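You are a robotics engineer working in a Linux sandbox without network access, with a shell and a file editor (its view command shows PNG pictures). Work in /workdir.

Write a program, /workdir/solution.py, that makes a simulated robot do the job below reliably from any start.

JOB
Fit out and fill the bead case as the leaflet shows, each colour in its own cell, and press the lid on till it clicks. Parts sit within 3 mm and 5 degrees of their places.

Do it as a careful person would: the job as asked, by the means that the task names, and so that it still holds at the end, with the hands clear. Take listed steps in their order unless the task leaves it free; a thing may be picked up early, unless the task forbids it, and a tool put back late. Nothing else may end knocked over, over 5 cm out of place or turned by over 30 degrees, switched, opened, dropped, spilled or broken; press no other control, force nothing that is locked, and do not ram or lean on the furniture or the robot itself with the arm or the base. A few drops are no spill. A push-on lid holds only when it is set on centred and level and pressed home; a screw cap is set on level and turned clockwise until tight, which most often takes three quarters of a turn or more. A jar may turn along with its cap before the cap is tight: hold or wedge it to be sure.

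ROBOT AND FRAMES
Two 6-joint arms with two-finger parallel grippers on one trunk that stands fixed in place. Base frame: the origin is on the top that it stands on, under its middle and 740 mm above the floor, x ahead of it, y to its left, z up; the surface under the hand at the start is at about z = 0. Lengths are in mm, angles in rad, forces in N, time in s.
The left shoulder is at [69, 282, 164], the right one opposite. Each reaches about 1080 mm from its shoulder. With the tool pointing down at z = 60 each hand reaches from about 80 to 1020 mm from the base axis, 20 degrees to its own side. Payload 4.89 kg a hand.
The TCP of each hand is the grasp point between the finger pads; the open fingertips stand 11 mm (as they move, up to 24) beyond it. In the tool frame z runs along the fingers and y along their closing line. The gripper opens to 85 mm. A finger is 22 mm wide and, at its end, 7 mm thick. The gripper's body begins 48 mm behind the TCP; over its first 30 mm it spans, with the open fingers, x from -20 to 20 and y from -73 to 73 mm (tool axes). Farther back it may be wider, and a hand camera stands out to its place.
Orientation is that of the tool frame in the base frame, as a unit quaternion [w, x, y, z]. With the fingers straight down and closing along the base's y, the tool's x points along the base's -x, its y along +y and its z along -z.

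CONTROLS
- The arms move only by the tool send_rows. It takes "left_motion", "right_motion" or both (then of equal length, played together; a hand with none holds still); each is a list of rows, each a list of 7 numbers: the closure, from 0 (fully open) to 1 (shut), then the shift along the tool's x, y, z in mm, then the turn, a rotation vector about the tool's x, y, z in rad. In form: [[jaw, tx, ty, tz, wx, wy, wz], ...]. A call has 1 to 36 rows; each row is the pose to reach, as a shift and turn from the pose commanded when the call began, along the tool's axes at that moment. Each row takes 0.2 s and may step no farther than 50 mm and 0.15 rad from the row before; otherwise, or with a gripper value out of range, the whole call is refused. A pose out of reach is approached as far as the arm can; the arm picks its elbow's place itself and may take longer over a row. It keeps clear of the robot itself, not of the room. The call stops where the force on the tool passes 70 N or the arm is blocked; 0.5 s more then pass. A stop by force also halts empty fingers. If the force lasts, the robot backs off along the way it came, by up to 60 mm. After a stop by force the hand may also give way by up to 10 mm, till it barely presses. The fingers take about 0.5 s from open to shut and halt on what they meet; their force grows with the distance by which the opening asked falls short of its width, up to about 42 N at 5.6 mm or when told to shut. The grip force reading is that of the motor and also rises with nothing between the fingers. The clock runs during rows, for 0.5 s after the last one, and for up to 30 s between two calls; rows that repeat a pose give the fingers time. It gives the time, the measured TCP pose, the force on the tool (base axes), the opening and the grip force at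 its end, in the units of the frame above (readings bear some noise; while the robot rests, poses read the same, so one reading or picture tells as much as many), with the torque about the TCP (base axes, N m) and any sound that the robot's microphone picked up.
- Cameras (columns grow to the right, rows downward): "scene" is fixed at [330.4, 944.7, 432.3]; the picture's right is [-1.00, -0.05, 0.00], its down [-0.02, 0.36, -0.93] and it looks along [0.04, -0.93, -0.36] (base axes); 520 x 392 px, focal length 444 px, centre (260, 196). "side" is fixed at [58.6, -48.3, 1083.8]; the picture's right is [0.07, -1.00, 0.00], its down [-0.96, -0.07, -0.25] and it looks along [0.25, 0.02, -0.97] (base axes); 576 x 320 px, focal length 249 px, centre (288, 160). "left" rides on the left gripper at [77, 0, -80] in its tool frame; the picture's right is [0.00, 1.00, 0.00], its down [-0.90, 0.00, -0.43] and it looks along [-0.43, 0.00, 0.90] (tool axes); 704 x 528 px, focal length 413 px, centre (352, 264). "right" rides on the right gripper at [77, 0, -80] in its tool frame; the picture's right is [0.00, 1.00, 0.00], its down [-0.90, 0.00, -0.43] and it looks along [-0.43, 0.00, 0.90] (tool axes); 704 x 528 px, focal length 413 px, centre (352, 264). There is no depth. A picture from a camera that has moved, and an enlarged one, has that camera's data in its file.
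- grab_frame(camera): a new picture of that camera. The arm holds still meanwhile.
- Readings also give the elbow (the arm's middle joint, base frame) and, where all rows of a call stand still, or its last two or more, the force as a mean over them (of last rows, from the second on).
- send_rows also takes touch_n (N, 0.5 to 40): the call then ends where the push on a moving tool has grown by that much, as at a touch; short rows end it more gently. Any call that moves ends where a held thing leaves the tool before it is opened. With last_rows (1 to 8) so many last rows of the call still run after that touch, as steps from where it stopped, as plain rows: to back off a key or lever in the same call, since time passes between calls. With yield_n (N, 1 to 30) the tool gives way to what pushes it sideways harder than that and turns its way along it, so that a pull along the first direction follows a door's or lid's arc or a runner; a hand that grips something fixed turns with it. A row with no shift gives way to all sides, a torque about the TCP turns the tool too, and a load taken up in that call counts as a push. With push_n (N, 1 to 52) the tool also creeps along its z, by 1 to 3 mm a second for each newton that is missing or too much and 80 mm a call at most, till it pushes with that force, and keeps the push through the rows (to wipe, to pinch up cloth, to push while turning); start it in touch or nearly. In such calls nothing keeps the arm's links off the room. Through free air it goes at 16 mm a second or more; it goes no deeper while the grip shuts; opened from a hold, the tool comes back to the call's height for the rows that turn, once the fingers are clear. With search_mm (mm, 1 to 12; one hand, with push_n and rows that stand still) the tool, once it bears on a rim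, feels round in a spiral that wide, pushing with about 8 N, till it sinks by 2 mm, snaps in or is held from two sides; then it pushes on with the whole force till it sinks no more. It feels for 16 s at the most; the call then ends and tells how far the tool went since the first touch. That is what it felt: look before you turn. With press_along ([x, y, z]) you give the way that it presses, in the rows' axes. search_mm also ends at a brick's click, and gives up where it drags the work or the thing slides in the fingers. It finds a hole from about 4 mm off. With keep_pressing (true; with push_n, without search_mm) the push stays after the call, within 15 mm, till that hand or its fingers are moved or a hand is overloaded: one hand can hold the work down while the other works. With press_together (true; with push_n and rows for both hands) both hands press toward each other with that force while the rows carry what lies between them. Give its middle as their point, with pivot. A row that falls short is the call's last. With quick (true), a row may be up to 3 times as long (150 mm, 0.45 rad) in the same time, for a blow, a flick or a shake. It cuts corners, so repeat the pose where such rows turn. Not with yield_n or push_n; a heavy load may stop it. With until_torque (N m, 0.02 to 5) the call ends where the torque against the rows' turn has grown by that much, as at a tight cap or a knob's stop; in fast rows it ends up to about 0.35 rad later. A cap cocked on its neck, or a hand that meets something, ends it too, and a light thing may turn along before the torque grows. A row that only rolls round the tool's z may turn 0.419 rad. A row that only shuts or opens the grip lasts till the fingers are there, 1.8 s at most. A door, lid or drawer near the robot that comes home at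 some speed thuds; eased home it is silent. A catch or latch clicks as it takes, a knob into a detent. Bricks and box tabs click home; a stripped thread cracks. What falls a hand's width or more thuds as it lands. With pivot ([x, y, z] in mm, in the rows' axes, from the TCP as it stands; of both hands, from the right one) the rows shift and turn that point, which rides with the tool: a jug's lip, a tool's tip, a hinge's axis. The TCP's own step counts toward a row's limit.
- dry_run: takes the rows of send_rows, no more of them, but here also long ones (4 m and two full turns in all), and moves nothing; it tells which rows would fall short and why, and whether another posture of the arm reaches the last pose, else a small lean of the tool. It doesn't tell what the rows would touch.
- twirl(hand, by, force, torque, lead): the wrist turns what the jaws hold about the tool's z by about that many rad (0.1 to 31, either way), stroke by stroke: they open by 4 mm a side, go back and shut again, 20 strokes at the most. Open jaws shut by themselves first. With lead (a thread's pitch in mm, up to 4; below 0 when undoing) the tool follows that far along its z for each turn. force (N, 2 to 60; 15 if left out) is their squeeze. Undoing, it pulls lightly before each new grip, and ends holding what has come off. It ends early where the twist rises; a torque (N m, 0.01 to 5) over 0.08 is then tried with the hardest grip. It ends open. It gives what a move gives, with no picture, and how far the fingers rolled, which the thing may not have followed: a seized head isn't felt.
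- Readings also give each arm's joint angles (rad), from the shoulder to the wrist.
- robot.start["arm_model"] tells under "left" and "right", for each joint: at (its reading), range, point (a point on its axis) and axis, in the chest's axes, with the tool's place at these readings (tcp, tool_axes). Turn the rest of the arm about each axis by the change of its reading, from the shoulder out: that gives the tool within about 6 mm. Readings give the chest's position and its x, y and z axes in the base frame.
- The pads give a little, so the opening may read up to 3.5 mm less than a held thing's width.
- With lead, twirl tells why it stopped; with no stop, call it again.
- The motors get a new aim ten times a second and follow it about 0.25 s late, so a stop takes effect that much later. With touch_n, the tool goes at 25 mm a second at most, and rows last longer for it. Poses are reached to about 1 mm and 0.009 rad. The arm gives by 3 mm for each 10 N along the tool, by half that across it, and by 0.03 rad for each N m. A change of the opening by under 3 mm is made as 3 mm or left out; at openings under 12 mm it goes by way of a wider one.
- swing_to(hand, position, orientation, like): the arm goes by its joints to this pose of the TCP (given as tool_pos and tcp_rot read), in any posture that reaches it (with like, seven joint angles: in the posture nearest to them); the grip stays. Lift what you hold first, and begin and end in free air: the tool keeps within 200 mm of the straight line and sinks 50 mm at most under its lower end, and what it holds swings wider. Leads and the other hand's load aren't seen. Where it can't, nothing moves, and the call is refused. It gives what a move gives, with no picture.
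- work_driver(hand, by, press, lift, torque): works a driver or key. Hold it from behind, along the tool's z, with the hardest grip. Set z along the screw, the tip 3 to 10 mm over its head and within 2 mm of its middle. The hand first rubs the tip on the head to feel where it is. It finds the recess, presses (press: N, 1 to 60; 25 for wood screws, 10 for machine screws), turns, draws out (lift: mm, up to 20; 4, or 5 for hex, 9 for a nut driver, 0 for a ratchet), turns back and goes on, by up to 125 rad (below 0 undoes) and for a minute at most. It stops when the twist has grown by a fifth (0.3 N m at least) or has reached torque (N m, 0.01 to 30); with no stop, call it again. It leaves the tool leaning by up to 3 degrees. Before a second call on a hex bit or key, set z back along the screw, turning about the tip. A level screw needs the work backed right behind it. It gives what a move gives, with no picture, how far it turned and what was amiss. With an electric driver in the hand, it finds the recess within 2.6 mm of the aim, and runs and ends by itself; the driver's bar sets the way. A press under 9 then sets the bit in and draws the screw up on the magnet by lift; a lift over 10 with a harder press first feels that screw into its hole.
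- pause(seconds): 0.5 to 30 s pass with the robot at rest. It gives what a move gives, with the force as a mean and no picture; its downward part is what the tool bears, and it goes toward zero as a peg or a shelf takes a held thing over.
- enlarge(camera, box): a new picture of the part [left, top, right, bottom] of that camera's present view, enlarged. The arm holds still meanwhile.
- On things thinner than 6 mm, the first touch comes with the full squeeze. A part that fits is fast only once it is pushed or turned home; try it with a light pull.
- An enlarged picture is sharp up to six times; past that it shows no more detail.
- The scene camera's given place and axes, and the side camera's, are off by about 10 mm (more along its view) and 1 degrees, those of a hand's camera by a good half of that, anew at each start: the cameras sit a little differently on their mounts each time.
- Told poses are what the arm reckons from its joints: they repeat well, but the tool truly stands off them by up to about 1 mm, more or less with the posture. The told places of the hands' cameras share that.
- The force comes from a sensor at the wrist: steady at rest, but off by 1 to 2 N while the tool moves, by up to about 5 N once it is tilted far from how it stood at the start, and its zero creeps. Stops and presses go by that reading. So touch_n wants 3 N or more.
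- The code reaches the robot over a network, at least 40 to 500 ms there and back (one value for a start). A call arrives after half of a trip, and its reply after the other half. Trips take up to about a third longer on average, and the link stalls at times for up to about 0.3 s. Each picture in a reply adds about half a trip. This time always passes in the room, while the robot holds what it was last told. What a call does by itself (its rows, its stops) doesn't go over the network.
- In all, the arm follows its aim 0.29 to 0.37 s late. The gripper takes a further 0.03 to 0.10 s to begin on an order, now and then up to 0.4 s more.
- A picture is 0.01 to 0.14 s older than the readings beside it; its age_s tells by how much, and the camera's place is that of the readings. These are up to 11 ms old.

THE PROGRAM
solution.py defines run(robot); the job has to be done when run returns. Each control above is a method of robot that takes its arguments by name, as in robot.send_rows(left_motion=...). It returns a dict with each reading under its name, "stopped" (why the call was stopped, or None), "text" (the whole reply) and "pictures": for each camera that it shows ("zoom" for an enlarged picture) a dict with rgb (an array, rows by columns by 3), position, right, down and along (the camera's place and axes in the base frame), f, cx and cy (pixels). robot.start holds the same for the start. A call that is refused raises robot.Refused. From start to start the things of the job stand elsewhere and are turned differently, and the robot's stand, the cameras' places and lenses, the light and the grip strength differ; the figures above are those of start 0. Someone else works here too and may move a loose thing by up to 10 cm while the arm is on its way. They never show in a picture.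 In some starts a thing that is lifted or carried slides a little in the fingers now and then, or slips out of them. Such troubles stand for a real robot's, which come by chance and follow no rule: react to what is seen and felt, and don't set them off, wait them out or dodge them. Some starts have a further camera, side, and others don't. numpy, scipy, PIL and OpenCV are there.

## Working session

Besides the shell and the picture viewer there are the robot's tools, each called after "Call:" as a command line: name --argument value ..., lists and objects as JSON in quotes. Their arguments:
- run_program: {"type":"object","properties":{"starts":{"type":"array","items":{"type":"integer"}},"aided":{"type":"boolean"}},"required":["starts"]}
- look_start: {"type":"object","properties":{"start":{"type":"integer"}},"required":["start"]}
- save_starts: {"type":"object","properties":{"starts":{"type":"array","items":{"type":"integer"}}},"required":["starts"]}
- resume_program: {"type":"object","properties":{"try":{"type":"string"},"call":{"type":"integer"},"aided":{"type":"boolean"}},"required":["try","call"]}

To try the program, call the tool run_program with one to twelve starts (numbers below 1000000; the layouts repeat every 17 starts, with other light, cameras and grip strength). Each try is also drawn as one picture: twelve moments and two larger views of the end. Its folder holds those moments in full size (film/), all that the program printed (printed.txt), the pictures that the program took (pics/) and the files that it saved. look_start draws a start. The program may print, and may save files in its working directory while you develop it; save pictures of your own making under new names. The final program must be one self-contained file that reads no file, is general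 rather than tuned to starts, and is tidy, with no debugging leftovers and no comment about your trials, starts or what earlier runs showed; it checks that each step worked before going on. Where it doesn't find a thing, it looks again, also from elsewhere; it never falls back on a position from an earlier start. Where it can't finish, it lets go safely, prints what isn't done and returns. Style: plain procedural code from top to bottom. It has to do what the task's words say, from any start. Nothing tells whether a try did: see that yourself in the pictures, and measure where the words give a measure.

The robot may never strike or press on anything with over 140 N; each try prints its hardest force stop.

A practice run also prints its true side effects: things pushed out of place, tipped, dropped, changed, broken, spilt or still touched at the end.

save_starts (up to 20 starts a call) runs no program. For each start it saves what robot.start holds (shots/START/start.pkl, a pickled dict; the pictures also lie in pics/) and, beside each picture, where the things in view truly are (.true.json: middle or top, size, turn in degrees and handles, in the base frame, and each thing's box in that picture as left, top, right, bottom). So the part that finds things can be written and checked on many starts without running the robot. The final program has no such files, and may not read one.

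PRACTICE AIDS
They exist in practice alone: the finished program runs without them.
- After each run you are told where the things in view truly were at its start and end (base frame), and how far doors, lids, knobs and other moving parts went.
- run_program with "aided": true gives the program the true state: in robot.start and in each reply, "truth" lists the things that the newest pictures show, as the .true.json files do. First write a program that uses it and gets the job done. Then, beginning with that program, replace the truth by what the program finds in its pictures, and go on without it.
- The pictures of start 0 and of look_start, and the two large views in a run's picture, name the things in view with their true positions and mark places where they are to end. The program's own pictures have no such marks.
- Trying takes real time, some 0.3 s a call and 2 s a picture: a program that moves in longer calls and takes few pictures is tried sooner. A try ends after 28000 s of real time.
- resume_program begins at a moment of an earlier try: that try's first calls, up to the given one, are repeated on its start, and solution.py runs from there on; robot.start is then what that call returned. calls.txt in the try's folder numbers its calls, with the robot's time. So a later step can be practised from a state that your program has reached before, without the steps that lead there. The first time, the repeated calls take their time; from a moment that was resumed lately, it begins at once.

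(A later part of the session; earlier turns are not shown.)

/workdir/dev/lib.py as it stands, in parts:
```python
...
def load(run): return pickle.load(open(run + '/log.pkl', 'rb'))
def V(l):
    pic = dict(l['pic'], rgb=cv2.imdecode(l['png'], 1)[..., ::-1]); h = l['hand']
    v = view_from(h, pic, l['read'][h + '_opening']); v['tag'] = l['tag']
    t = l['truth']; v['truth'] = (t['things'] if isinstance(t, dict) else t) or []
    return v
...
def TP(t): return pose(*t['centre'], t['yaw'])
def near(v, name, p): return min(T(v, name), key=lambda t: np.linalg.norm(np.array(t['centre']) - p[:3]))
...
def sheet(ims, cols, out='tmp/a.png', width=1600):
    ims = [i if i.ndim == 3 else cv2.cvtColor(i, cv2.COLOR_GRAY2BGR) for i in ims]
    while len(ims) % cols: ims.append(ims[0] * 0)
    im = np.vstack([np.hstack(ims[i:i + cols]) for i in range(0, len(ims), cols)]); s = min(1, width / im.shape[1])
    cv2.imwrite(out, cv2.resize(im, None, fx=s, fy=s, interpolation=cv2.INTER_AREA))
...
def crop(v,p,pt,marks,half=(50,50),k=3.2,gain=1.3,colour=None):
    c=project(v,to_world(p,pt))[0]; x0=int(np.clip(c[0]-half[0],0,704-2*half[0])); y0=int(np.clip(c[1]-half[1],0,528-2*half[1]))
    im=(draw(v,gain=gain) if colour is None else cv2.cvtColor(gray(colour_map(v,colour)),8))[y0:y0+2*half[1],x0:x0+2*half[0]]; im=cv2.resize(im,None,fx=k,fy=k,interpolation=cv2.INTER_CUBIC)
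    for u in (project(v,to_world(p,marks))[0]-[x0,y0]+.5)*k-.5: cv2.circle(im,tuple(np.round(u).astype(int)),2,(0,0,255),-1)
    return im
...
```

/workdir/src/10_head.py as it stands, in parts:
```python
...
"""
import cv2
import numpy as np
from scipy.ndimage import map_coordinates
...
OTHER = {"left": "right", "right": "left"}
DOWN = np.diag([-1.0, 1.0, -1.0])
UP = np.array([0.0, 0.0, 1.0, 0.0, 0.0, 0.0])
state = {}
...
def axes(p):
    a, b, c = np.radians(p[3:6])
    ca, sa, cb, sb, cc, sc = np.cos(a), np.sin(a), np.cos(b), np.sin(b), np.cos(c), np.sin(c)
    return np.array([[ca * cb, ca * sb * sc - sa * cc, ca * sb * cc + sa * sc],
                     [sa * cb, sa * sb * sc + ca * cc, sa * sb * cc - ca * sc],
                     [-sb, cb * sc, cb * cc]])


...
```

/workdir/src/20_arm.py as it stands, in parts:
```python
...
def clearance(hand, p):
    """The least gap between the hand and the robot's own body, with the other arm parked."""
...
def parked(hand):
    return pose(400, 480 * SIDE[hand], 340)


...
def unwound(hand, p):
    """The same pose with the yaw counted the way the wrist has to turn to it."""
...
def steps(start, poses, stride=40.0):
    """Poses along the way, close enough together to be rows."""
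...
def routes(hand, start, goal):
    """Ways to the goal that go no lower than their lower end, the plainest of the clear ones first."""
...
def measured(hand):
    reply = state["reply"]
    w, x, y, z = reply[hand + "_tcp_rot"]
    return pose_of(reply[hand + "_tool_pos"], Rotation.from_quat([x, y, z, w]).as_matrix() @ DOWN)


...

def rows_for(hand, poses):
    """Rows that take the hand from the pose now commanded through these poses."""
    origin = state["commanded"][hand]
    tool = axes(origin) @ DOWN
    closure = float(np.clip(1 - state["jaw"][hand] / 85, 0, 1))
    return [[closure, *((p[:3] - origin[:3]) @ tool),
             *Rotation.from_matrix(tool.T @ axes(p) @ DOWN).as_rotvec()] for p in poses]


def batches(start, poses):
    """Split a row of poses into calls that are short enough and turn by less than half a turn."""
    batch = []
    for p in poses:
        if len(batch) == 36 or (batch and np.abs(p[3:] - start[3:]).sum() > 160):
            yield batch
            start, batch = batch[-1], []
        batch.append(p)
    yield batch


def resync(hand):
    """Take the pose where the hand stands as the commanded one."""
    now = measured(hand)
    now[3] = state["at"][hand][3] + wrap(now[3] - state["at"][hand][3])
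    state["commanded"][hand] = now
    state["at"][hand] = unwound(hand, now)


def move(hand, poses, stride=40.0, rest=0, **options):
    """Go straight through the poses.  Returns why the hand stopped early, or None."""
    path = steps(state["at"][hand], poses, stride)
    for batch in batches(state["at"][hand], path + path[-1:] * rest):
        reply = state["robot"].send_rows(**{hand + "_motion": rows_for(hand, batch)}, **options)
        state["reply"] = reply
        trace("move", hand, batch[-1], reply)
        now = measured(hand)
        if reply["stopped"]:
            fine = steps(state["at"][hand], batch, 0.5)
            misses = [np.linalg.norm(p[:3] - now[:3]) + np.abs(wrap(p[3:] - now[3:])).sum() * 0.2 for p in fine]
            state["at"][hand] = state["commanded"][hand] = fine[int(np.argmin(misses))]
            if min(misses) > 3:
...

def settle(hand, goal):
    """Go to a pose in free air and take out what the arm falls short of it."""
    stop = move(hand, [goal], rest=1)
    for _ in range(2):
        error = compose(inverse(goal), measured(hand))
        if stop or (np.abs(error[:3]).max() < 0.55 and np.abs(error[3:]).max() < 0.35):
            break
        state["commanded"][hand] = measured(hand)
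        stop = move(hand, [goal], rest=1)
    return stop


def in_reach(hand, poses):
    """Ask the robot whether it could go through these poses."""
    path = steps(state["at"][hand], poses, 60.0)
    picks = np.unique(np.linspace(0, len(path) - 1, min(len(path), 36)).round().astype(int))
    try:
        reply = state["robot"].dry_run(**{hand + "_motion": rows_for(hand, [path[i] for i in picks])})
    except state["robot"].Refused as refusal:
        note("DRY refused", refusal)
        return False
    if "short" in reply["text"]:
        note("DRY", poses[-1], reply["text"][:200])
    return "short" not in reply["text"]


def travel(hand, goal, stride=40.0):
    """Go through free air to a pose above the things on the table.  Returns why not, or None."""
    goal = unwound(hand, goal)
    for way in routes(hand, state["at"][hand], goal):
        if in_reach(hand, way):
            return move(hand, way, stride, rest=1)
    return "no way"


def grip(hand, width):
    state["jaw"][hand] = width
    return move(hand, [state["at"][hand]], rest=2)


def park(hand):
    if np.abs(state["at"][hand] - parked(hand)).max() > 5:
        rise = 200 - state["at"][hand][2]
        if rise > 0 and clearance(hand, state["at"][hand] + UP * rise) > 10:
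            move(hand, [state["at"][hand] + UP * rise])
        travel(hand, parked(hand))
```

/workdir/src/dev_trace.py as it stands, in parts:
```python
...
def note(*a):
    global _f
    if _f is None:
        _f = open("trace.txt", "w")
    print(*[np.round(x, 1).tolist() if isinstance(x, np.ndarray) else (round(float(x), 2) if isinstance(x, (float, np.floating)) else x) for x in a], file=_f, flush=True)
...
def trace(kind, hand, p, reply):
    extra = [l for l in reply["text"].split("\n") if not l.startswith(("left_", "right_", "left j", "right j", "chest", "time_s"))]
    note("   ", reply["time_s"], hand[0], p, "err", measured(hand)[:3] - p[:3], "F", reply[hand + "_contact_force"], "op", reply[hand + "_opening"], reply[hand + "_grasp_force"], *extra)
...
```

```bash
cd /workdir; f=runs/014_start14/trace.txt; grep -v "^    " $f | grep -v "^  pic" | grep -v DRY | cut -c1-150 | sed -n 18,110p; grep -c DRY $f
```

```text
found lid [406.4, -330.1, 19.0, 65.6, -0.0, 0.0]
== long divider 1
grasp long divider 1 left put in 24 [458.4, 228.9, 42.8, -85.6, -0.0, 0.0]
part long divider 1 [-0.1, -0.4, 0.0] 0.05 0.99 | true [1.2, 0.4, 0.0] yaw -0.5 tilt 0
part long divider 1 [-0.1, -0.4, 0.0] -0.02 0.98 | true [1.3, 0.8, 0.0] yaw -0.5 tilt 0
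in hand [0.0, 1.0, 1.3] [0.1, -1.4, 0.0] 0.95 | true [0.6, -0.0, -0.1] yaw 0.1 tilt 0
case [0.2, -0.4, 0.0, -0.0, 0.0, 0.0] 0.77
lowered 0.17
case [-0.6, 0.1, 0.0, 0.2, 0.0, 0.0] 0.95
SITS long divider 1 [1.4, 0.0, -0.3, 0.0, -0.1, 0.0] 0.75 | true [-0.2, -0.4, 0.0] yaw 0.0 tilt 0
== long divider 2
grasp long divider 2 left put in 24 [425.5, 226.2, 42.8, -85.5, -0.0, 0.0]
part long divider 2 [0.2, -0.8, 0.0] 0.13 1.0 | true [0.5, -0.0, 0.0] yaw -0.6 tilt 0
part long divider 2 [-0.3, -0.1, 0.0] -0.04 0.97 | true [0.8, 0.1, 0.0] yaw -0.5 tilt 0
in hand [0.1, 0.6, 2.0] [-0.0, -0.9, 0.0] 0.99 | true [0.9, 0.1, 0.3] yaw -0.5 tilt 0
case [-0.1, -0.0, 0.0, 0.0, 0.0, 0.0] 0.91
lowered 0.06
case [0.3, 0.2, 0.0, 0.0, 0.0, 0.0] 0.98
SITS long divider 2 [1.3, 0.1, 0.0, 0.1, 0.0, 0.0] 0.84 | true [-0.7, 0.5, 0.0] yaw 0.0 tilt 0
== short divider 1
part short divider 1 [-0.5, 1.1, 0.0] 0.38 0.52 | true [-0.8, -0.1, 0.0] yaw 0.3 tilt 0
grasp short divider 1 left put in 24 [392.4, 236.7, 42.8, 94.7, -0.0, 0.0]
part short divider 1 [0.2, -0.2, 0.0] -0.09 0.74 | true [-0.9, 0.1, 0.0] yaw 0.4 tilt 0
part short divider 1 [0.0, 0.1, 0.0] 0.04 0.9 | true [-0.9, -0.0, 0.0] yaw 0.3 tilt 0
JAM short divider 1
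JAM short divider 1
JAM short divider 1
JAM short divider 1
JAM short divider 1
JAM short divider 1
== short divider 2
part short divider 2 [-0.3, 1.3, 0.0] 0.31 0.63 | true [-0.4, -0.5, 0.0] yaw 0.3 tilt 0
grasp short divider 2 left put in 24 [363.3, 191.2, 42.8, -85.3, -0.0, 0.0]
part short divider 2 [0.4, 3.9, 0.0] 0.18 0.56 | true [0.2, -1.4, 0.0] yaw 0.1 tilt 8
part short divider 2 [-0.4, -0.1, 0.0] -0.09 0.88 | true [0.6, -1.3, 0.0] yaw 0.2 tilt 8
in hand [-1.5, 1.1, -0.2] [0.4, 1.2, 0.0] 0.82 | true [1.3, -0.1, -0.1] yaw 0.1 tilt 1
case [-0.3, -0.0, 0.0, 0.0, 0.0, 0.0] 0.8
lowered 14.75
JAM short divider 2
in hand [-1.4, 1.0, 0.3] [0.3, 0.9, 0.0] 0.79 | true [1.3, -0.3, 0.3] yaw 0.0 tilt 0
case [0.1, 0.0, 0.0, -0.0, 0.0, 0.0] 0.86
lowered 14.56
JAM short divider 2
in hand [-1.3, 1.1, 0.4] [0.3, 1.3, 0.0] 0.83 | true [0.6, 0.2, 0.2] yaw 0.0 tilt 0
case [-0.2, 0.1, 0.0, 0.1, 0.0, 0.0] 0.89
lowered 14.76
JAM short divider 2
in hand [-1.1, 1.1, -0.2] [0.2, 1.7, 0.0] 0.81 | true [0.7, -0.4, 0.3] yaw 0.0 tilt 0
case [0.5, -0.6, 0.0, -0.2, 0.0, 0.0] 0.84
lowered 14.56
JAM short divider 2
in hand [-1.2, 1.2, -0.2] [0.2, 1.4, 0.0] 0.82 | true [1.2, 0.1, -0.0] yaw 0.0 tilt 0
case [0.1, 1.0, 0.0, -0.0, 0.0, 0.0] 0.85
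lowered 14.37
JAM short divider 2
in hand [-1.3, 1.2, -0.0] [0.4, 1.3, 0.0] 0.82 | true [1.2, -0.1, -0.1] yaw 0.1 tilt 0
case [0.1, -0.8, 0.0, -0.1, 0.0, 0.0] 0.85
lowered 14.87
JAM short divider 2
== short divider 3
part short divider 3 [0.0, -1.9, 0.0] -0.04 0.74 | true [-0.4, -0.4, 0.0] yaw -0.4 tilt 0
grasp short divider 3 left put in 24 [327.1, 188.2, 42.8, -85.6, -0.0, 0.0]
part short divider 3 [-0.2, -4.0, 0.0] 0.07 0.74 | true [1.4, 2.4, 0.0] yaw -0.5 tilt 9
part short divider 3 [0.6, -0.1, 0.0] 0.02 0.67 | true [0.8, 2.5, 0.0] yaw -0.5 tilt 9
in hand [-1.1, 1.1, 0.2] [0.3, 1.2, 0.0] 0.77 | true [0.5, -0.4, -0.4] yaw 0.2 tilt 0
case [0.6, 0.8, 0.0, 0.1, 0.0, 0.0] 0.9
lowered 14.77
JAM short divider 3
in hand [-1.1, 1.1, -0.1] [0.2, 1.5, 0.0] 0.78 | true [0.6, 0.3, -0.4] yaw 0.1 tilt 0
case [-0.0, -0.1, 0.0, 0.0, 0.0, 0.0] 0.89
lowered 14.66
JAM short divider 3
in hand [-0.9, 0.6, -0.1] [0.2, 1.3, 0.0] 0.83 | true [0.6, -0.0, -0.4] yaw 0.1 tilt 0
case [0.1, 0.3, 0.0, 0.0, 0.0, 0.0] 0.9
lowered 15.06
JAM short divider 3
in hand [-1.2, 0.8, 0.1] [0.2, 1.4, 0.0] 0.78 | true [0.2, -0.5, 0.1] yaw -0.4 tilt 0
case [1.7, -2.0, 0.0, -0.0, 0.0, 0.0] 0.9
lowered 14.75
JAM short divider 3
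in hand [-1.3, 1.0, -0.1] [0.2, 1.3, 0.0] 0.77 | true [0.7, -0.5, 0.5] yaw 0.1 tilt 0
case [0.2, 1.4, 0.0, 0.4, 0.0, 0.0] 0.9
lowered 14.67
JAM short divider 3
in hand [-1.1, 0.9, -0.2] [0.2, 1.5, 0.0] 0.84 | true [0.9, -0.7, 0.4] yaw -0.4 tilt 0
case [0.0, -0.8, 0.0, -0.3, 0.0, 0.0] 0.89
lowered 15.07
JAM short divider 3
== short divider 1
SEARCH short divider 1 None
== short divider 2
SEARCH short divider 2 None
== short divider 3
2078
```

```bash
cd /workdir; f=runs/014_start15/trace.txt; sed -n "296,335p" $f | cut -c1-330 | sed 's/err \[[^]]*\] //' | grep -v "^DRY.*row 2[56], 2[67]"; cat > tmp/u1.py <<'E'
exec(open('/workdir/dev/lib.py').read())
L=load('runs/014_start15')
for i in list(range(50,75)):
    l=L[i]; r=l['read']; h=l['hand']; v=V(l)
    print(i,h,v['pose'].round(0),np.round(r[h+'_joint angles'],2))
E
python3 tmp/u1.py
```

```text
  pic 63 look_from>survey>search>recover>put_in right
    455.5 r [340.0, -230.0, 190.0, -0.0, 60.0, 0.0] F [0.0, -4.1, 0.1] op 85.2 0.2
  pic 64 look_from>survey>search>recover>put_in right
    457.2 r [340.0, -230.0, 200.0, -0.0, 60.0, 0.0] F [-0.2, -3.6, -0.4] op 85.2 0.0
    460.5 r [400.0, -480.0, 340.0, 0.0, 0.0, 0.0] F [-0.7, -0.3, -0.1] op 85.2 0.0
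    462.8 l [440.0, 330.0, 340.0, 0.0, 20.0, 0.0] F [-0.4, -0.8, -0.1] op 85.2 0.2
  pic 65 look_from>survey>search>recover>put_in left
    466.2 l [440.0, 80.0, 340.0, -0.0, 20.0, 0.0] F [-0.1, -0.9, 0.2] op 85.2 0.0
  pic 66 look_from>survey>search>recover>put_in left
    468.9 l [300.0, 40.0, 340.0, 0.0, 30.0, 0.0] F [0.1, -0.8, 0.4] op 85.2 0.1
  pic 67 look_from>survey>search>recover>put_in left
    471.9 l [330.0, 230.0, 330.0, -0.0, 40.0, 0.0] F [-0.6, -0.5, 1.4] op 85.2 0.1
  pic 68 look_from>survey>search>recover>put_in left
    474.8 l [340.0, 230.0, 190.0, 0.0, 60.0, 0.0] F [0.4, -0.8, 2.3] op 85.2 0.0
  pic 69 look_from>survey>search>recover>put_in left
    482.2 l [506.4, -137.6, 194.2, 86.1, -11.7, 0.0] F [0.7, -0.7, -0.4] op 85.2 0.1
    483.5 l [514.0, -154.3, 194.3, 90.0, -15.0, 0.0] F [-0.5, 0.0, -0.3] op 85.2 0.0
  pic 70 look_at>search>recover>put_in left
    489.7 l [514.0, -67.5, 194.3, -68.4, -15.0, 0.0] F [-0.1, -2.0, -0.3] op 85.2 0.1
    491.5 l [514.0, -55.7, 194.3, -90.0, -15.0, 0.0] F [-0.7, -2.4, -0.6] op 85.2 0.1
  pic 71 look_at>search>recover>put_in left
    496.0 l [464.7, -105.0, 194.3, 0.0, -15.0, 0.0] F [0.3, -1.7, -0.1] op 85.2 0.0
  pic 72 look_at>search>recover>put_in left
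    502.1 l [551.5, -105.0, 194.3, -158.4, -15.0, 0.0] F [-1.7, -0.8, 1.5] op 85.2 0.1
    504.0 l [563.3, -105.0, 194.3, -180.0, -15.0, 0.0] F [-2.3, -0.2, 1.0] op 85.2 0.0
  pic 73 look_at>search>recover>put_in left
DRY [322.0, 112.7, 194.3, 90.0, -15.0, 0.0] left hand would fall short: row 24, 25, 26, 27, 28, 29, 30, 31, 32, 33, 34, 35, 36 (row 24: joint 6 at its end (1 is at the shoulder); short by 4.0 mm and 2.618 rad; another posture of the arm reaches
DRY [322.0, 112.7, 194.3, 90.0, -15.0, 0.0] left hand would fall short: row 24, 25, 26, 27, 28, 29, 30, 31, 32, 33, 34, 35, 36 (row 24: joint 6 at its end (1 is at the shoulder); short by 1.0 mm and 2.793 rad; another posture of the arm reaches
DRY [322.0, 112.7, 194.3, 90.0, -15.0, 0.0] left hand would fall short: row 24, 25, 26, 27, 28, 29, 30, 31, 32, 33, 34, 35, 36 (row 24: joint 6 at its end (1 is at the shoulder); short by 1.0 mm and 2.496 rad; another posture of the arm reaches
DRY [322.0, 112.7, 194.3, 90.0, -15.0, 0.0] left hand would fall short: row 24, 25, 26, 27, 28, 29, 30, 31, 32, 33, 34, 35, 36 (row 24: joint 6 at its end (1 is at the shoulder); short by 1.0 mm and 2.74 rad; another posture of the arm reaches 
50 left [319. 139. 195.  90. -15.  -0.] [ 0.61 -0.13  0.    2.07  1.78  1.79  2.2 ]
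51 left [318. 238. 195. -90. -15.   0.] [-0.06 -0.58  0.    2.38  1.79  1.31 -1.62]
52 left [269. 189. 195.  -0. -15.   0.] [ 0.5  -0.59  0.    2.45  2.09  1.7   0.48]
53 left [ 369.  189.  194. -180.  -15.    0.] [ 0.24 -0.12  0.    2.04  1.66  1.51 -2.9 ]
54 left [325. 163. 119. -79.  -0.  -0.] [ 0.4  -0.19  0.    2.36  2.17  1.57 -0.97]
55 left [325. 163.  72. -79.  -0.  -0.] [ 0.4  -0.09  0.    2.43  2.35  1.57 -0.97]
56 left [321.  57. 195.  90. -15.  -0.] [0.75 0.04 0.   1.9  1.76 1.77 2.34]
57 left [322. 155. 195. -90. -15.   0.] [ 0.24 -0.41  0.    2.32  1.99  1.32 -1.32]
58 left [273. 106. 195.  -1. -15.   0.] [ 0.74 -0.32  0.    2.31  2.18  1.75  0.71]
59 left [371. 105. 195. 180. -15.  -0.] [ 0.43  0.01  0.    1.92  1.69  1.47 -2.73]
60 right [ 440. -330.  340.   -0.   20.    0.] [-0.09 -0.08  0.    1.62  1.19  1.6  -0.09]
61 right [440. -80. 339.   0.  20.   0.] [0.4  0.17 0.   1.36 1.21 1.44 0.38]
62 right [300. -41. 339.  -0.  30.  -0.] [0.56 0.06 0.   1.5  1.1  1.31 0.49]
63 right [ 330. -230.  329.    0.   40.    0.] [ 0.13 -0.05  0.    1.65  0.9   1.49  0.1 ]
64 right [ 340. -231.  189.   -0.   60.   -0.] [0.12 0.26 0.   1.78 1.   1.48 0.06]
65 left [442. 328. 341.  -0.  20.   0.] [-0.09 -0.08  0.    1.61  1.19  1.61 -0.08]
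66 left [440.  78. 340.  -0.  20.   0.] [0.41 0.18 0.   1.35 1.2  1.44 0.38]
67 left [300.  39. 340.  -0.  30.   0.] [0.56 0.06 0.   1.5  1.11 1.31 0.49]
68 left [332. 229. 331.  -0.  40.   0.] [ 0.13 -0.05  0.    1.64  0.9   1.49  0.1 ]
69 left [342. 229. 191.  -0.  60.   0.] [0.12 0.26 0.   1.78 1.   1.48 0.06]
70 left [ 513. -156.  194.   89.  -15.   -0.] [0.78 0.73 0.   0.93 1.47 1.76 2.36]
71 left [514. -58. 194. -91. -15.   0.] [ 0.52  0.33  0.    1.63  2.1   1.35 -1.04]
72 left [ 465. -107.  194.   -0.  -15.    0.] [0.78 0.37 0.   1.6  2.15 1.76 0.76]
73 left [ 563. -107.  194. -180.  -15.   -0.] [ 0.58  0.7   0.    0.98  1.46  1.44 -2.57]
74 left [323.  14. 125. -90.  55.   1.] [ 0.96  0.58  0.    1.48  1.18  2.07 -0.38]
```

```bash
cd /workdir; f=runs/014_start14/trace.txt; n=$(grep -n "grasp short divider 1" $f | head -1 | cut -d: -f1); sed -n "$n,+22p" $f | cut -c1-330 | sed 's/err \[[^]]*\] //'; grep -n "stopped" $f | grep -v touch | cut -c1-260 | sed 's/err \[[^]]*\] //' | head -30; grep "found short" $f
```

```text
grasp short divider 1 left put in 24 [392.4, 236.7, 42.8, 94.7, -0.0, 0.0]
    177.6 l [392.4, 236.7, 117.8, 94.7, 0.0, 0.0] F [-0.5, -0.4, 0.4] op 24.4 0.0
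    178.7 l [392.4, 236.7, 117.8, 94.7, 0.0, 0.0] F [0.0, -0.3, -0.2] op 24.4 0.0
    179.9 l [392.4, 236.7, 117.8, 94.7, 0.0, 0.0] F [0.0, -0.2, -0.6] op 24.4 0.1
  pic 34 close_on>take left
part short divider 1 [0.2, -0.2, 0.0] -0.09 0.74 | true [-0.9, 0.1, 0.0] yaw 0.4 tilt 0
    181.4 l [392.2, 236.5, 70.8, 94.6, 0.0, 0.0] F [-0.2, 0.0, -1.0] op 24.4 0.1
  pic 35 close_on>take left
part short divider 1 [0.0, 0.1, 0.0] 0.04 0.9 | true [-0.9, -0.0, 0.0] yaw 0.3 tilt 0
    182.7 l [392.3, 236.5, 66.8, 94.7, 0.0, 0.0] F [-0.3, -0.6, -0.6] op 24.4 0.1
    184.4 l [392.3, 236.5, 42.8, 94.7, 0.0, 0.0] F [-0.3, -1.1, -0.5] op 24.4 0.1
    185.9 l [392.3, 236.5, 42.8, 94.7, 0.0, 0.0] F [0.0, -1.2, -0.4] op 2.8 34.5
    187.0 l [392.3, 236.5, 54.8, 94.7, 0.0, 0.0] F [0.2, -0.6, -1.2] op 2.8 35.1
    188.5 l [392.3, 236.5, 99.8, 94.7, 0.0, 0.0] F [0.1, -0.3, -0.6] op 2.8 34.8
DRY [308.8, 65.6, 103.8, -184.0, 0.0, 0.0] left hand would fall short: row 24, 25, 26, 27, 28, 29, 30, 31, 32, 33, 34, 35, 36 (row 24: joint 6 at its end (1 is at the shoulder); short by 3.0 mm and 2.164 rad; another posture of the arm reaches
DRY [308.8, 65.6, 103.8, -184.0, 0.0, 0.0] left hand would fall short: row 24, 25, 26, 27, 28, 29, 30, 31, 32, 33, 34, 35, 36 (row 24: joint 6 at its end (1 is at the shoulder); short by 3.0 mm and 2.182 rad; another posture of the arm reaches
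DRY [308.8, 65.6, 103.8, -184.0, 0.0, 0.0] left hand would fall short: row 23, 24, 25, 26, 27, 28, 29, 30, 31, 32, 33, 34, 35, 36 (row 23: joint 6 at its end (1 is at the shoulder); short by 2.0 mm and 2.094 rad; another posture of the arm rea
DRY [308.8, 65.6, 103.8, -184.0, 0.0, 0.0] left hand would fall short: row 23, 24, 25, 26, 27, 28, 29, 30, 31, 32, 33, 34, 35, 36 (row 23: joint 6 at its end (1 is at the shoulder); short by 2.0 mm and 2.094 rad; another posture of the arm rea
DRY [308.8, 65.6, 103.8, -184.0, 0.0, 0.0] left hand would fall short: row 24, 25, 26, 27, 28, 29, 30, 31, 32, 33, 34, 35, 36 (row 24: joint 6 at its end (1 is at the shoulder); short by 3.0 mm and 2.182 rad; another posture of the arm reaches
DRY [308.8, 65.6, 103.8, -184.0, 0.0, 0.0] left hand would fall short: row 24, 25, 26, 27, 28, 29, 30, 31, 32, 33, 34, 35, 36 (row 24: joint 6 at its end (1 is at the shoulder); short by 2.0 mm and 1.955 rad; another posture of the arm reaches
DRY [308.8, 65.6, 103.8, -184.0, 0.0, 0.0] left hand would fall short: row 23, 24, 25, 26, 27, 28, 29, 30, 31, 32, 33, 34, 35, 36 (row 23: joint 6 at its end (1 is at the shoulder); short by 2.0 mm and 2.094 rad; another posture of the arm rea
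DRY [308.8, 65.6, 103.8, -184.0, 0.0, 0.0] left hand would fall short: row 24, 25, 26, 27, 28, 29, 30, 31, 32, 33, 34, 35, 36 (row 24: joint 6 at its end (1 is at the shoulder); short by 5.0 mm and 1.937 rad; another posture of the arm reaches
DRY [308.8, 65.6, 103.8, -184.0, 0.0, 0.0] left hand would fall short: row 24, 25, 26, 27, 28, 29, 30, 31, 32, 33, 34, 35, 36 (row 24: joint 6 at its end (1 is at the shoulder); short by 2.0 mm and 2.391 rad; another posture of the arm reaches
90:    113.7 l [311.1, 29.1, 40.3, -94.2, 0.0, -0.0] F [0.5, -0.1, 0.5] op 2.8 34.7 stopped in row 15 (left hand): the force on the tool changed by as much as was asked; the commanded pose now lies on the row's line, as far along as the t
124:    149.7 l [259.8, 32.8, 40.3, -94.0, 0.0, 0.0] F [0.1, -0.3, 0.2] op 2.8 35.3 stopped in row 15 (left hand): the force on the tool changed by as much as was asked; the commanded pose now lies on the row's line, as far along as the to
356:    240.9 l [284.6, 23.5, 40.3, -184.3, -0.0, 0.0] F [-0.3, -0.5, 1.7] op 2.8 34.5 stopped in row 13 (left hand): the force on the tool changed by as much as was asked; the commanded pose now lies on the row's line, as far along as t
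365:    248.3 l [284.6, 23.3, 40.3, -184.2, 0.0, 0.0] F [0.3, -1.1, 1.5] op 2.8 34.9 stopped in row 13 (left hand): the force on the tool changed by as much as was asked; the commanded pose now lies on the row's line, as far along as the 
374:    255.9 l [285.3, 21.9, 40.3, -184.1, 0.0, 0.0] F [0.0, -0.3, 1.7] op 2.8 34.9 stopped in row 13 (left hand): the force on the tool changed by as much as was asked; the commanded pose now lies on the row's line, as far along as the 
385:    265.7 l [284.0, 24.5, 40.3, -184.3, 0.0, 0.0] F [0.1, -0.7, 1.3] op 2.8 34.3 stopped in row 13 (left hand): the force on the tool changed by as much as was asked; the commanded pose now lies on the row's line, as far along as the
394:    273.2 l [284.0, 22.5, 40.3, -184.3, -0.0, -0.0] F [-0.2, -0.5, 1.1] op 2.8 34.3 stopped in row 13 (left hand): the force on the tool changed by as much as was asked; the commanded pose now lies on the row's line, as far along as 
405:    282.9 l [286.2, 24.6, 40.3, -184.5, 0.0, -0.0] F [0.7, -0.5, 1.3] op 2.8 34.9 stopped in row 13 (left hand): the force on the tool changed by as much as was asked; the commanded pose now lies on the row's line, as far along as th
483:    327.8 l [282.5, -21.0, 40.3, -184.4, 0.0, -0.0] F [0.2, -0.9, 0.5] op 2.8 34.7 stopped in row 13 (left hand): the force on the tool changed by as much as was asked; the commanded pose now lies on the row's line, as far along as th
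492:    335.4 l [282.5, -21.1, 40.3, -184.3, -0.0, -0.0] F [-0.3, -0.4, 1.7] op 2.8 34.7 stopped in row 13 (left hand): the force on the tool changed by as much as was asked; the commanded pose now lies on the row's line, as far along as 
503:    345.2 l [283.6, -22.8, 40.3, -184.3, -0.0, -0.0] F [-0.1, 0.0, 1.0] op 2.8 35.0 stopped in row 13 (left hand): the force on the tool changed by as much as was asked; the commanded pose now lies on the row's line, as far along as t
513:    353.8 l [283.3, -21.4, 40.3, -184.3, -0.0, 0.0] F [-0.1, -0.1, 1.5] op 2.8 34.9 stopped in row 13 (left hand): the force on the tool changed by as much as was asked; the commanded pose now lies on the row's line, as far along as th
522:    361.3 l [283.6, -22.8, 40.3, -183.9, 0.0, -0.0] F [0.1, 1.0, 0.1] op 2.8 34.9 stopped in row 13 (left hand): the force on the tool changed by as much as was asked; the commanded pose now lies on the row's line, as far along as the
533:    371.1 l [285.6, -20.8, 40.3, -184.2, 0.0, -0.0] F [-0.1, -0.3, 0.4] op 2.8 34.9 stopped in row 13 (left hand): the force on the tool changed by as much as was asked; the commanded pose now lies on the row's line, as far along as t
1288:    602.7 r [368.5, -37.3, 200.7, -90.0, 5.0, 0.0] F [-0.9, -1.0, -0.7] op 85.2 0.1 stops so far: 1, the hardest at 82 N stopped in row 3 (right hand): the force on the tool passed its limit at 82 N (the readings are from after th
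1323:    612.9 r [409.8, -24.0, 195.8, 140.0, -10.6, 0.0] F [0.7, -1.6, -0.6] op 85.2 0.2 stops so far: 2, the hardest at 82 N stopped in row 17 (right hand): the force on the tool passed its limit at 70 N (the readings are from after th
1354:    622.5 r [373.0, 15.2, 194.3, 90.0, -15.0, 0.0] F [0.3, -5.0, 0.7] op 85.2 0.1 stops so far: 3, the hardest at 82 N stopped in row 10 (right hand): the force on the tool passed its limit at 71 N (the readings are from after the s
1790:    760.5 r [370.0, -3.3, 199.3, -50.0, 0.6, 0.0] F [-0.6, -0.9, 0.1] op 85.2 0.0 stops so far: 4, the hardest at 82 N stopped in row 7 (left hand): the force on the tool passed its limit at 78 N (the readings are from after the st
1823:    765.7 r [383.3, 18.0, 200.7, -0.0, 5.0, 0.0] F [0.6, -3.1, -0.3] op 85.2 0.1 stops so far: 5, the hardest at 82 N stopped in row 6 (right hand): the force on the tool passed its limit at 70 N (the readings are from after the s
2236:    924.5 r [319.2, -24.0, 194.3, 0.0, -15.0, 0.0] F [0.7, 0.1, -0.4] op 85.2 0.0 stops so far: 6, the hardest at 82 N stopped in row 14 (left hand): the force on the tool passed its limit at 81 N (the readings are from after the st
2274:    945.8 r [374.5, 44.7, 199.3, -50.0, 0.6, 0.0] F [0.3, 0.4, -0.1] op 85.2 0.1 stops so far: 7, the hardest at 82 N stopped in row 16 (right hand): the force on the tool passed its limit at 75 N (the readings are from after the s
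2275:    947.5 r [399.2, 108.7, 194.3, -120.0, -15.0, 0.0] F [0.8, -0.6, -0.3] op 85.2 0.0 stops so far: 8, the hardest at 82 N stopped in row 5 (left hand): the force on the tool passed its limit at 76 N (the readings are from after th
2276:    949.4 r [325.2, 66.0, 194.3, 0.0, -15.0, 0.0] F [0.8, -4.7, 2.8] op 85.2 0.1 stops so far: 9, the hardest at 82 N stopped in row 6 (right hand): the force on the tool passed its limit at 76 N (the readings are from after the sto
2666:    1115.5 l [251.5, 309.0, 126.0, 0.0, 55.0, 0.0] F [2.5, 2.4, 4.5] op 84.8 0.0 stops so far: 10, the hardest at 126 N stopped in row 2 (left hand): the force on the tool passed its limit at 126 N (the readings are from after the
found short divider 1 [393.1, 214.7, 19.0, -85.6, -0.0, 0.0]
found short divider 2 [360.2, 212.2, 19.0, -85.6, -0.0, 0.0]
found short divider 3 [327.4, 209.8, 19.0, -85.5, -0.0, 0.0]
```

```bash
cd /workdir; sed -n 2655,2667p runs/014_start14/trace.txt | grep -v DRY | cut -c1-200; cat > tmp/u2.py <<'E'
exec(open('/workdir/dev/lib.py').read())
ims=[]
for run in ('runs/014_start14','runs/014_start15'):
    L=load(run); state.update(pickle.load(open(run+'/cal.pkl','rb')))
    ex=[i for i,l in enumerate(L) if 'examine' in l['tag'] and 'search' not in l['tag']][:6]
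    for k,i in enumerate(ex):
        v=V(L[i]); name='short divider %d'%(k//2+1); p=L[i]['things'][name]
        t=near(v,'short divider',p); q=TP(t); print(i,v['pose'].round(0),t['yaw'],t['tilt'])
        ims.append(crop(v,q,[0,0,0],[[x,0,15] for x in (-47.2,4)],half=(150,70),k=1.75))
sheet(ims,3)
E
python3 tmp/u2.py
```

```text
    1114.2 l [340.6, 273.6, 191.0, 45.0, 34.0, 0.0] err [-42.1, 15.1, -162.7] F [7.5, -7.3, 53.2] op 84.4 0.1 stops so far: 9, the hardest at 82 N
    1115.5 l [251.5, 309.0, 126.0, 0.0, 55.0, 0.0] err [43.6, -21.5, -98.0] F [2.5, 2.4, 4.5] op 84.8 0.0 stops so far: 10, the hardest at 126 N stopped in row 2 (left hand): the force on the tool pas
    1119.5 l [231.8, 235.5, 126.0, -30.0, 55.0, 0.0] err [-8.3, -0.3, -3.8] F [-2.0, -2.1, -2.9] op 85.2 0.1 stops so far: 10, the hardest at 126 N
32 [387. 213. 125.   4. -15.   0.] -85.0 0
33 [401. 211. 125. 154. -15.  -0.] -85.0 0
36 [390. 214. 121.   5.   5.   0.] -85.0 0
37 [ 331.  210.  121. -176.    5.   -0.] -85.0 0
46 [355. 196. 121. -26.   5.   0.] -86.0 0
47 [ 298.  207.  121. -175.    5.    0.] -86.0 0
32 [372. 197. 125.  10. -15.  -0.] -80.0 0
33 [ 385.  199.  125. -170.  -15.    0.] -80.0 0
39 [342. 192. 125.  10. -15.  -1.] -79.0 0
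40 [ 354.  194.  124. -171.  -15.    0.] -79.0 0
46 [309. 186. 125.  10. -15.   0.] -79.0 0
47 [ 322.  189.  125. -170.  -15.    0.] -79.0 0
```

View /workdir/tmp/a.png

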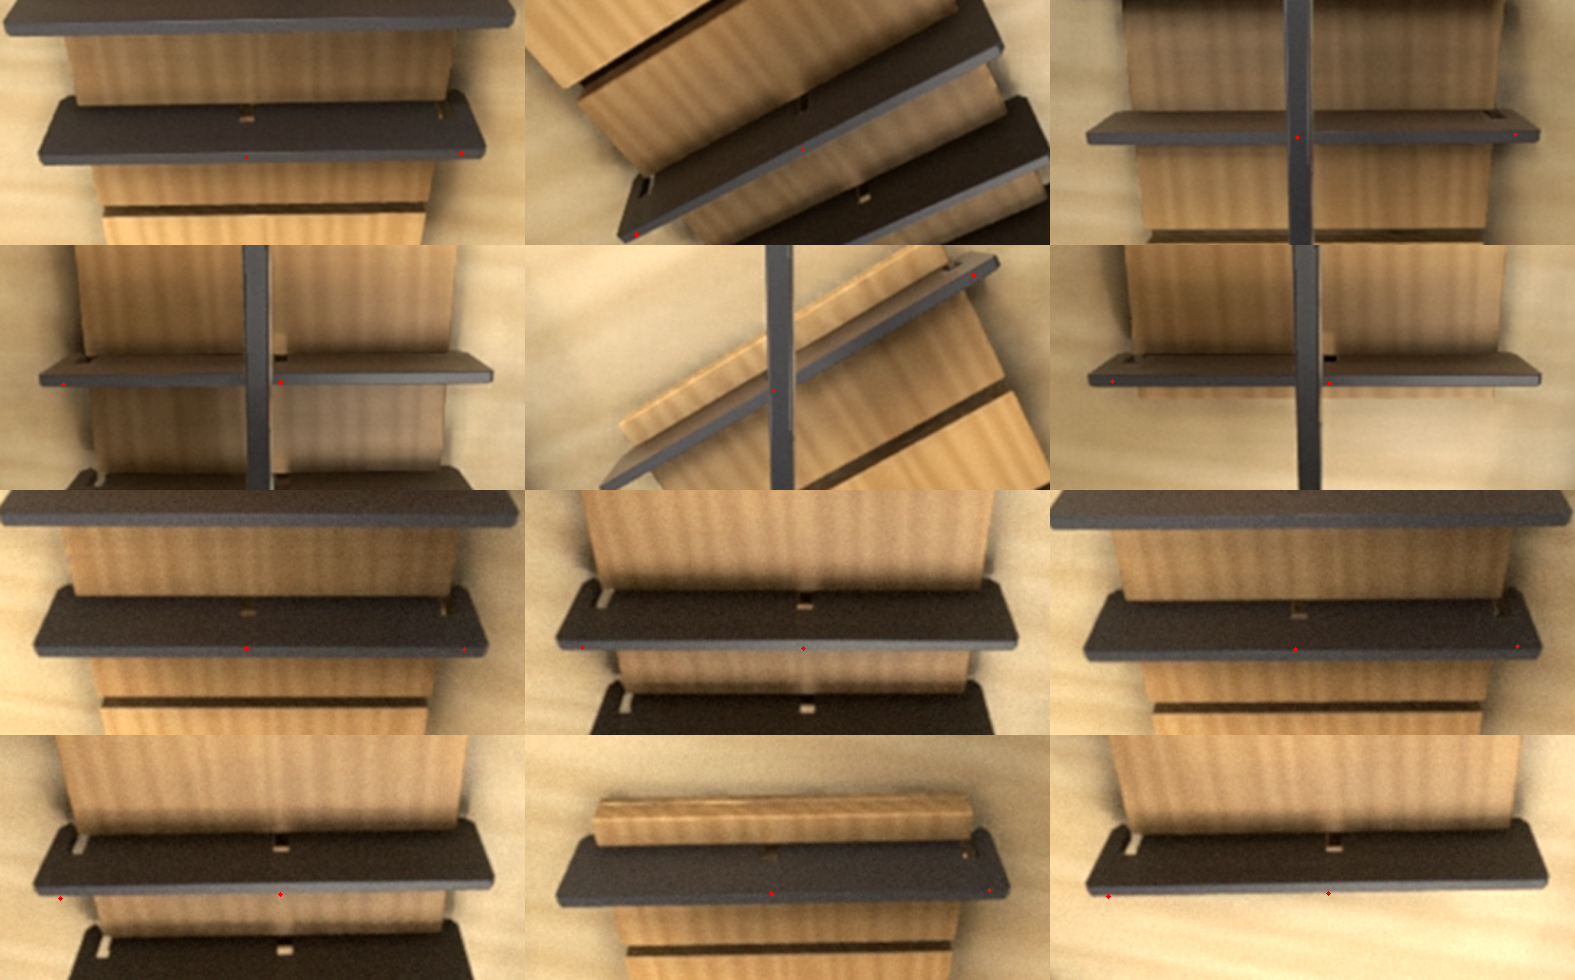

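```bash
cd /workdir; grep -h "stopped in" runs/014_start1[45]/trace.txt | sed 's/.*stopped in row [0-9]* //' | sed 's/[0-9]\+ N/X N/' | sort | uniq -c | cut -c1-420
python3 - <<'E'
import re
s=open('/workdir/src/20_arm.py').read()
a=s.index('def rows_for'); b=s.index('def settle')
s=s[:a]+'''def rows_for(hand, poses):
    """Rows that take the hand from the pose now commanded through these poses."""
    origin = state["commanded"][hand]
    tool = axes(origin) @ DOWN
    closure = float(np.clip(1 - state["jaw"][hand] / 85, 0, 1))
    rows, last = [], np.zeros(3)
    for p in poses:
        turn = Rotation.from_matrix(tool.T @ axes(p) @ DOWN).as_rotvec()
        long_way = turn * (1 - 2 * np.pi / max(np.linalg.norm(turn), 1e-9))
        last = long_way if np.linalg.norm(long_way - last) < np.linalg.norm(turn - last) and turn.any() else turn
        rows.append([closure, *((p[:3] - origin[:3]) @ tool), *last])
    return rows


def batches(start, poses):
    """Split a row of poses into calls that are short enough and turn by less than half a turn."""
    batch = []
    for p in poses:
        if len(batch) == 36 or (batch and np.abs(p[3:] - start[3:]).sum() > 160):
            yield batch
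            start, batch = batch[-1], []
        batch.append(p)
    yield batch


def resync(hand):
    """Take the pose where the hand stands as the commanded one."""
    state["commanded"][hand] = state["at"][hand] = unwound(hand, measured(hand))


def move(hand, poses, stride=30.0, rest=0, **options):
    """Go straight through the poses.  Returns why the hand stopped early, or None."""
    path = steps(state["at"][hand], poses, stride)
    for batch in batches(state["at"][hand], path + path[-1:] * rest):
        reply = state["reply"] = state["robot"].send_rows(**{hand + "_motion": rows_for(hand, batch)}, **options)
        trace("move", hand, batch[-1], reply)
        line = steps(state["at"][hand], batch, 0.3) if "on the row's line" in reply["text"] else batch[-1:]
        misses = [np.linalg.norm(p[:3] - measured(hand)[:3]) for p in line]
        state["at"][hand] = state["commanded"][hand] = line[int(np.argmin(misses))]
        short = "out of reach" in reply["text"] or min(misses) > 15
        if short or "is now the measured" in reply["text"]:
            resync(hand)
            state["commanded"][OTHER[hand]] = measured(OTHER[hand])
        if short or reply["stopped"]:
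            return reply["stopped"] or "out of reach"
    return None


'''+s[b:]
a=s.index('def in_reach')
s=s[:a]+'''def in_reach(hand, poses):
    """Ask the robot whether it could go through these poses."""
    path = steps(state["at"][hand], poses, 60.0)
    picks = np.unique(np.linspace(0, len(path) - 1, min(len(path), 36)).round().astype(int))
    try:
        reply = state["robot"].dry_run(**{hand + "_motion": rows_for(hand, [path[i] for i in picks])})
    except state["robot"].Refused as refusal:
        note("DRY refused", refusal)
        return False
    if "short" in reply["text"]:
        note("DRY", state["at"][hand], poses[-1], reply["text"][reply["text"].find("("):][:160])
    return "short" not in reply["text"]


def travel(hand, goal):
    """Go through free air to a pose above the things on the table.  Returns why not, or None."""
    goal = unwound(hand, goal)
    for way in islice(routes(hand, state["at"][hand], goal), 5):
        if in_reach(hand, way):
            return move(hand, way, rest=1)
    return "no way"


def grip(hand, width):
    state["jaw"][hand] = width
    return move(hand, [state["at"][hand]], rest=2)


def park(hand):
    """Take a hand out of the other one's way.  Returns whether it is."""
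    def there():
        return np.linalg.norm(measured(hand)[:3] - parked(hand)[:3]) < 20

    for _ in range(3):
        if there():
            break
        rise = 200 - state["at"][hand][2]
        if rise > 0 and clearance(hand, state["at"][hand] + UP * rise) > 10:
            move(hand, [state["at"][hand] + UP * rise])
        if travel(hand, parked(hand)) == "no way":
            move(hand, [(state["at"][hand] * 3 + parked(hand)) / 4], stride=10)
    return there()
'''
open('/workdir/src/20_arm.py','w').write(s)
s=open('/workdir/src/10_head.py').read()
s=s.replace('import cv2\n','from itertools import islice\n\nimport cv2\n')
open('/workdir/src/10_head.py','w').write(s)
E
grep -n "linear_sum_assignment\|map_coordinates" src/[1-8]*.py
```

```text
     15 (left hand): the force on the tool changed by as much as was asked; the commanded pose now lies on the row's line, as far along as the tool got
      3 (left hand): the force on the tool passed its limit at X N (the readings are from after the stop) (hand on the other arm); the commanded pose is now the measured one
      1 (left hand): the force on the tool passed its limit at X N (the readings are from after the stop); the commanded pose is now the measured one
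      2 (left hand): the held thing left the tool; the commanded pose is now the measured one
      5 (right hand): the force on the tool passed its limit at X N (the readings are from after the stop) (hand on the other arm); the commanded pose is now the measured one
      1 (right hand): the force on the tool passed its limit at X N (the readings are from after the stop); the commanded pose is now the measured one
src/10_head.py:11:from scipy.ndimage import map_coordinates
src/10_head.py:12:from scipy.optimize import least_squares, linear_sum_assignment
```

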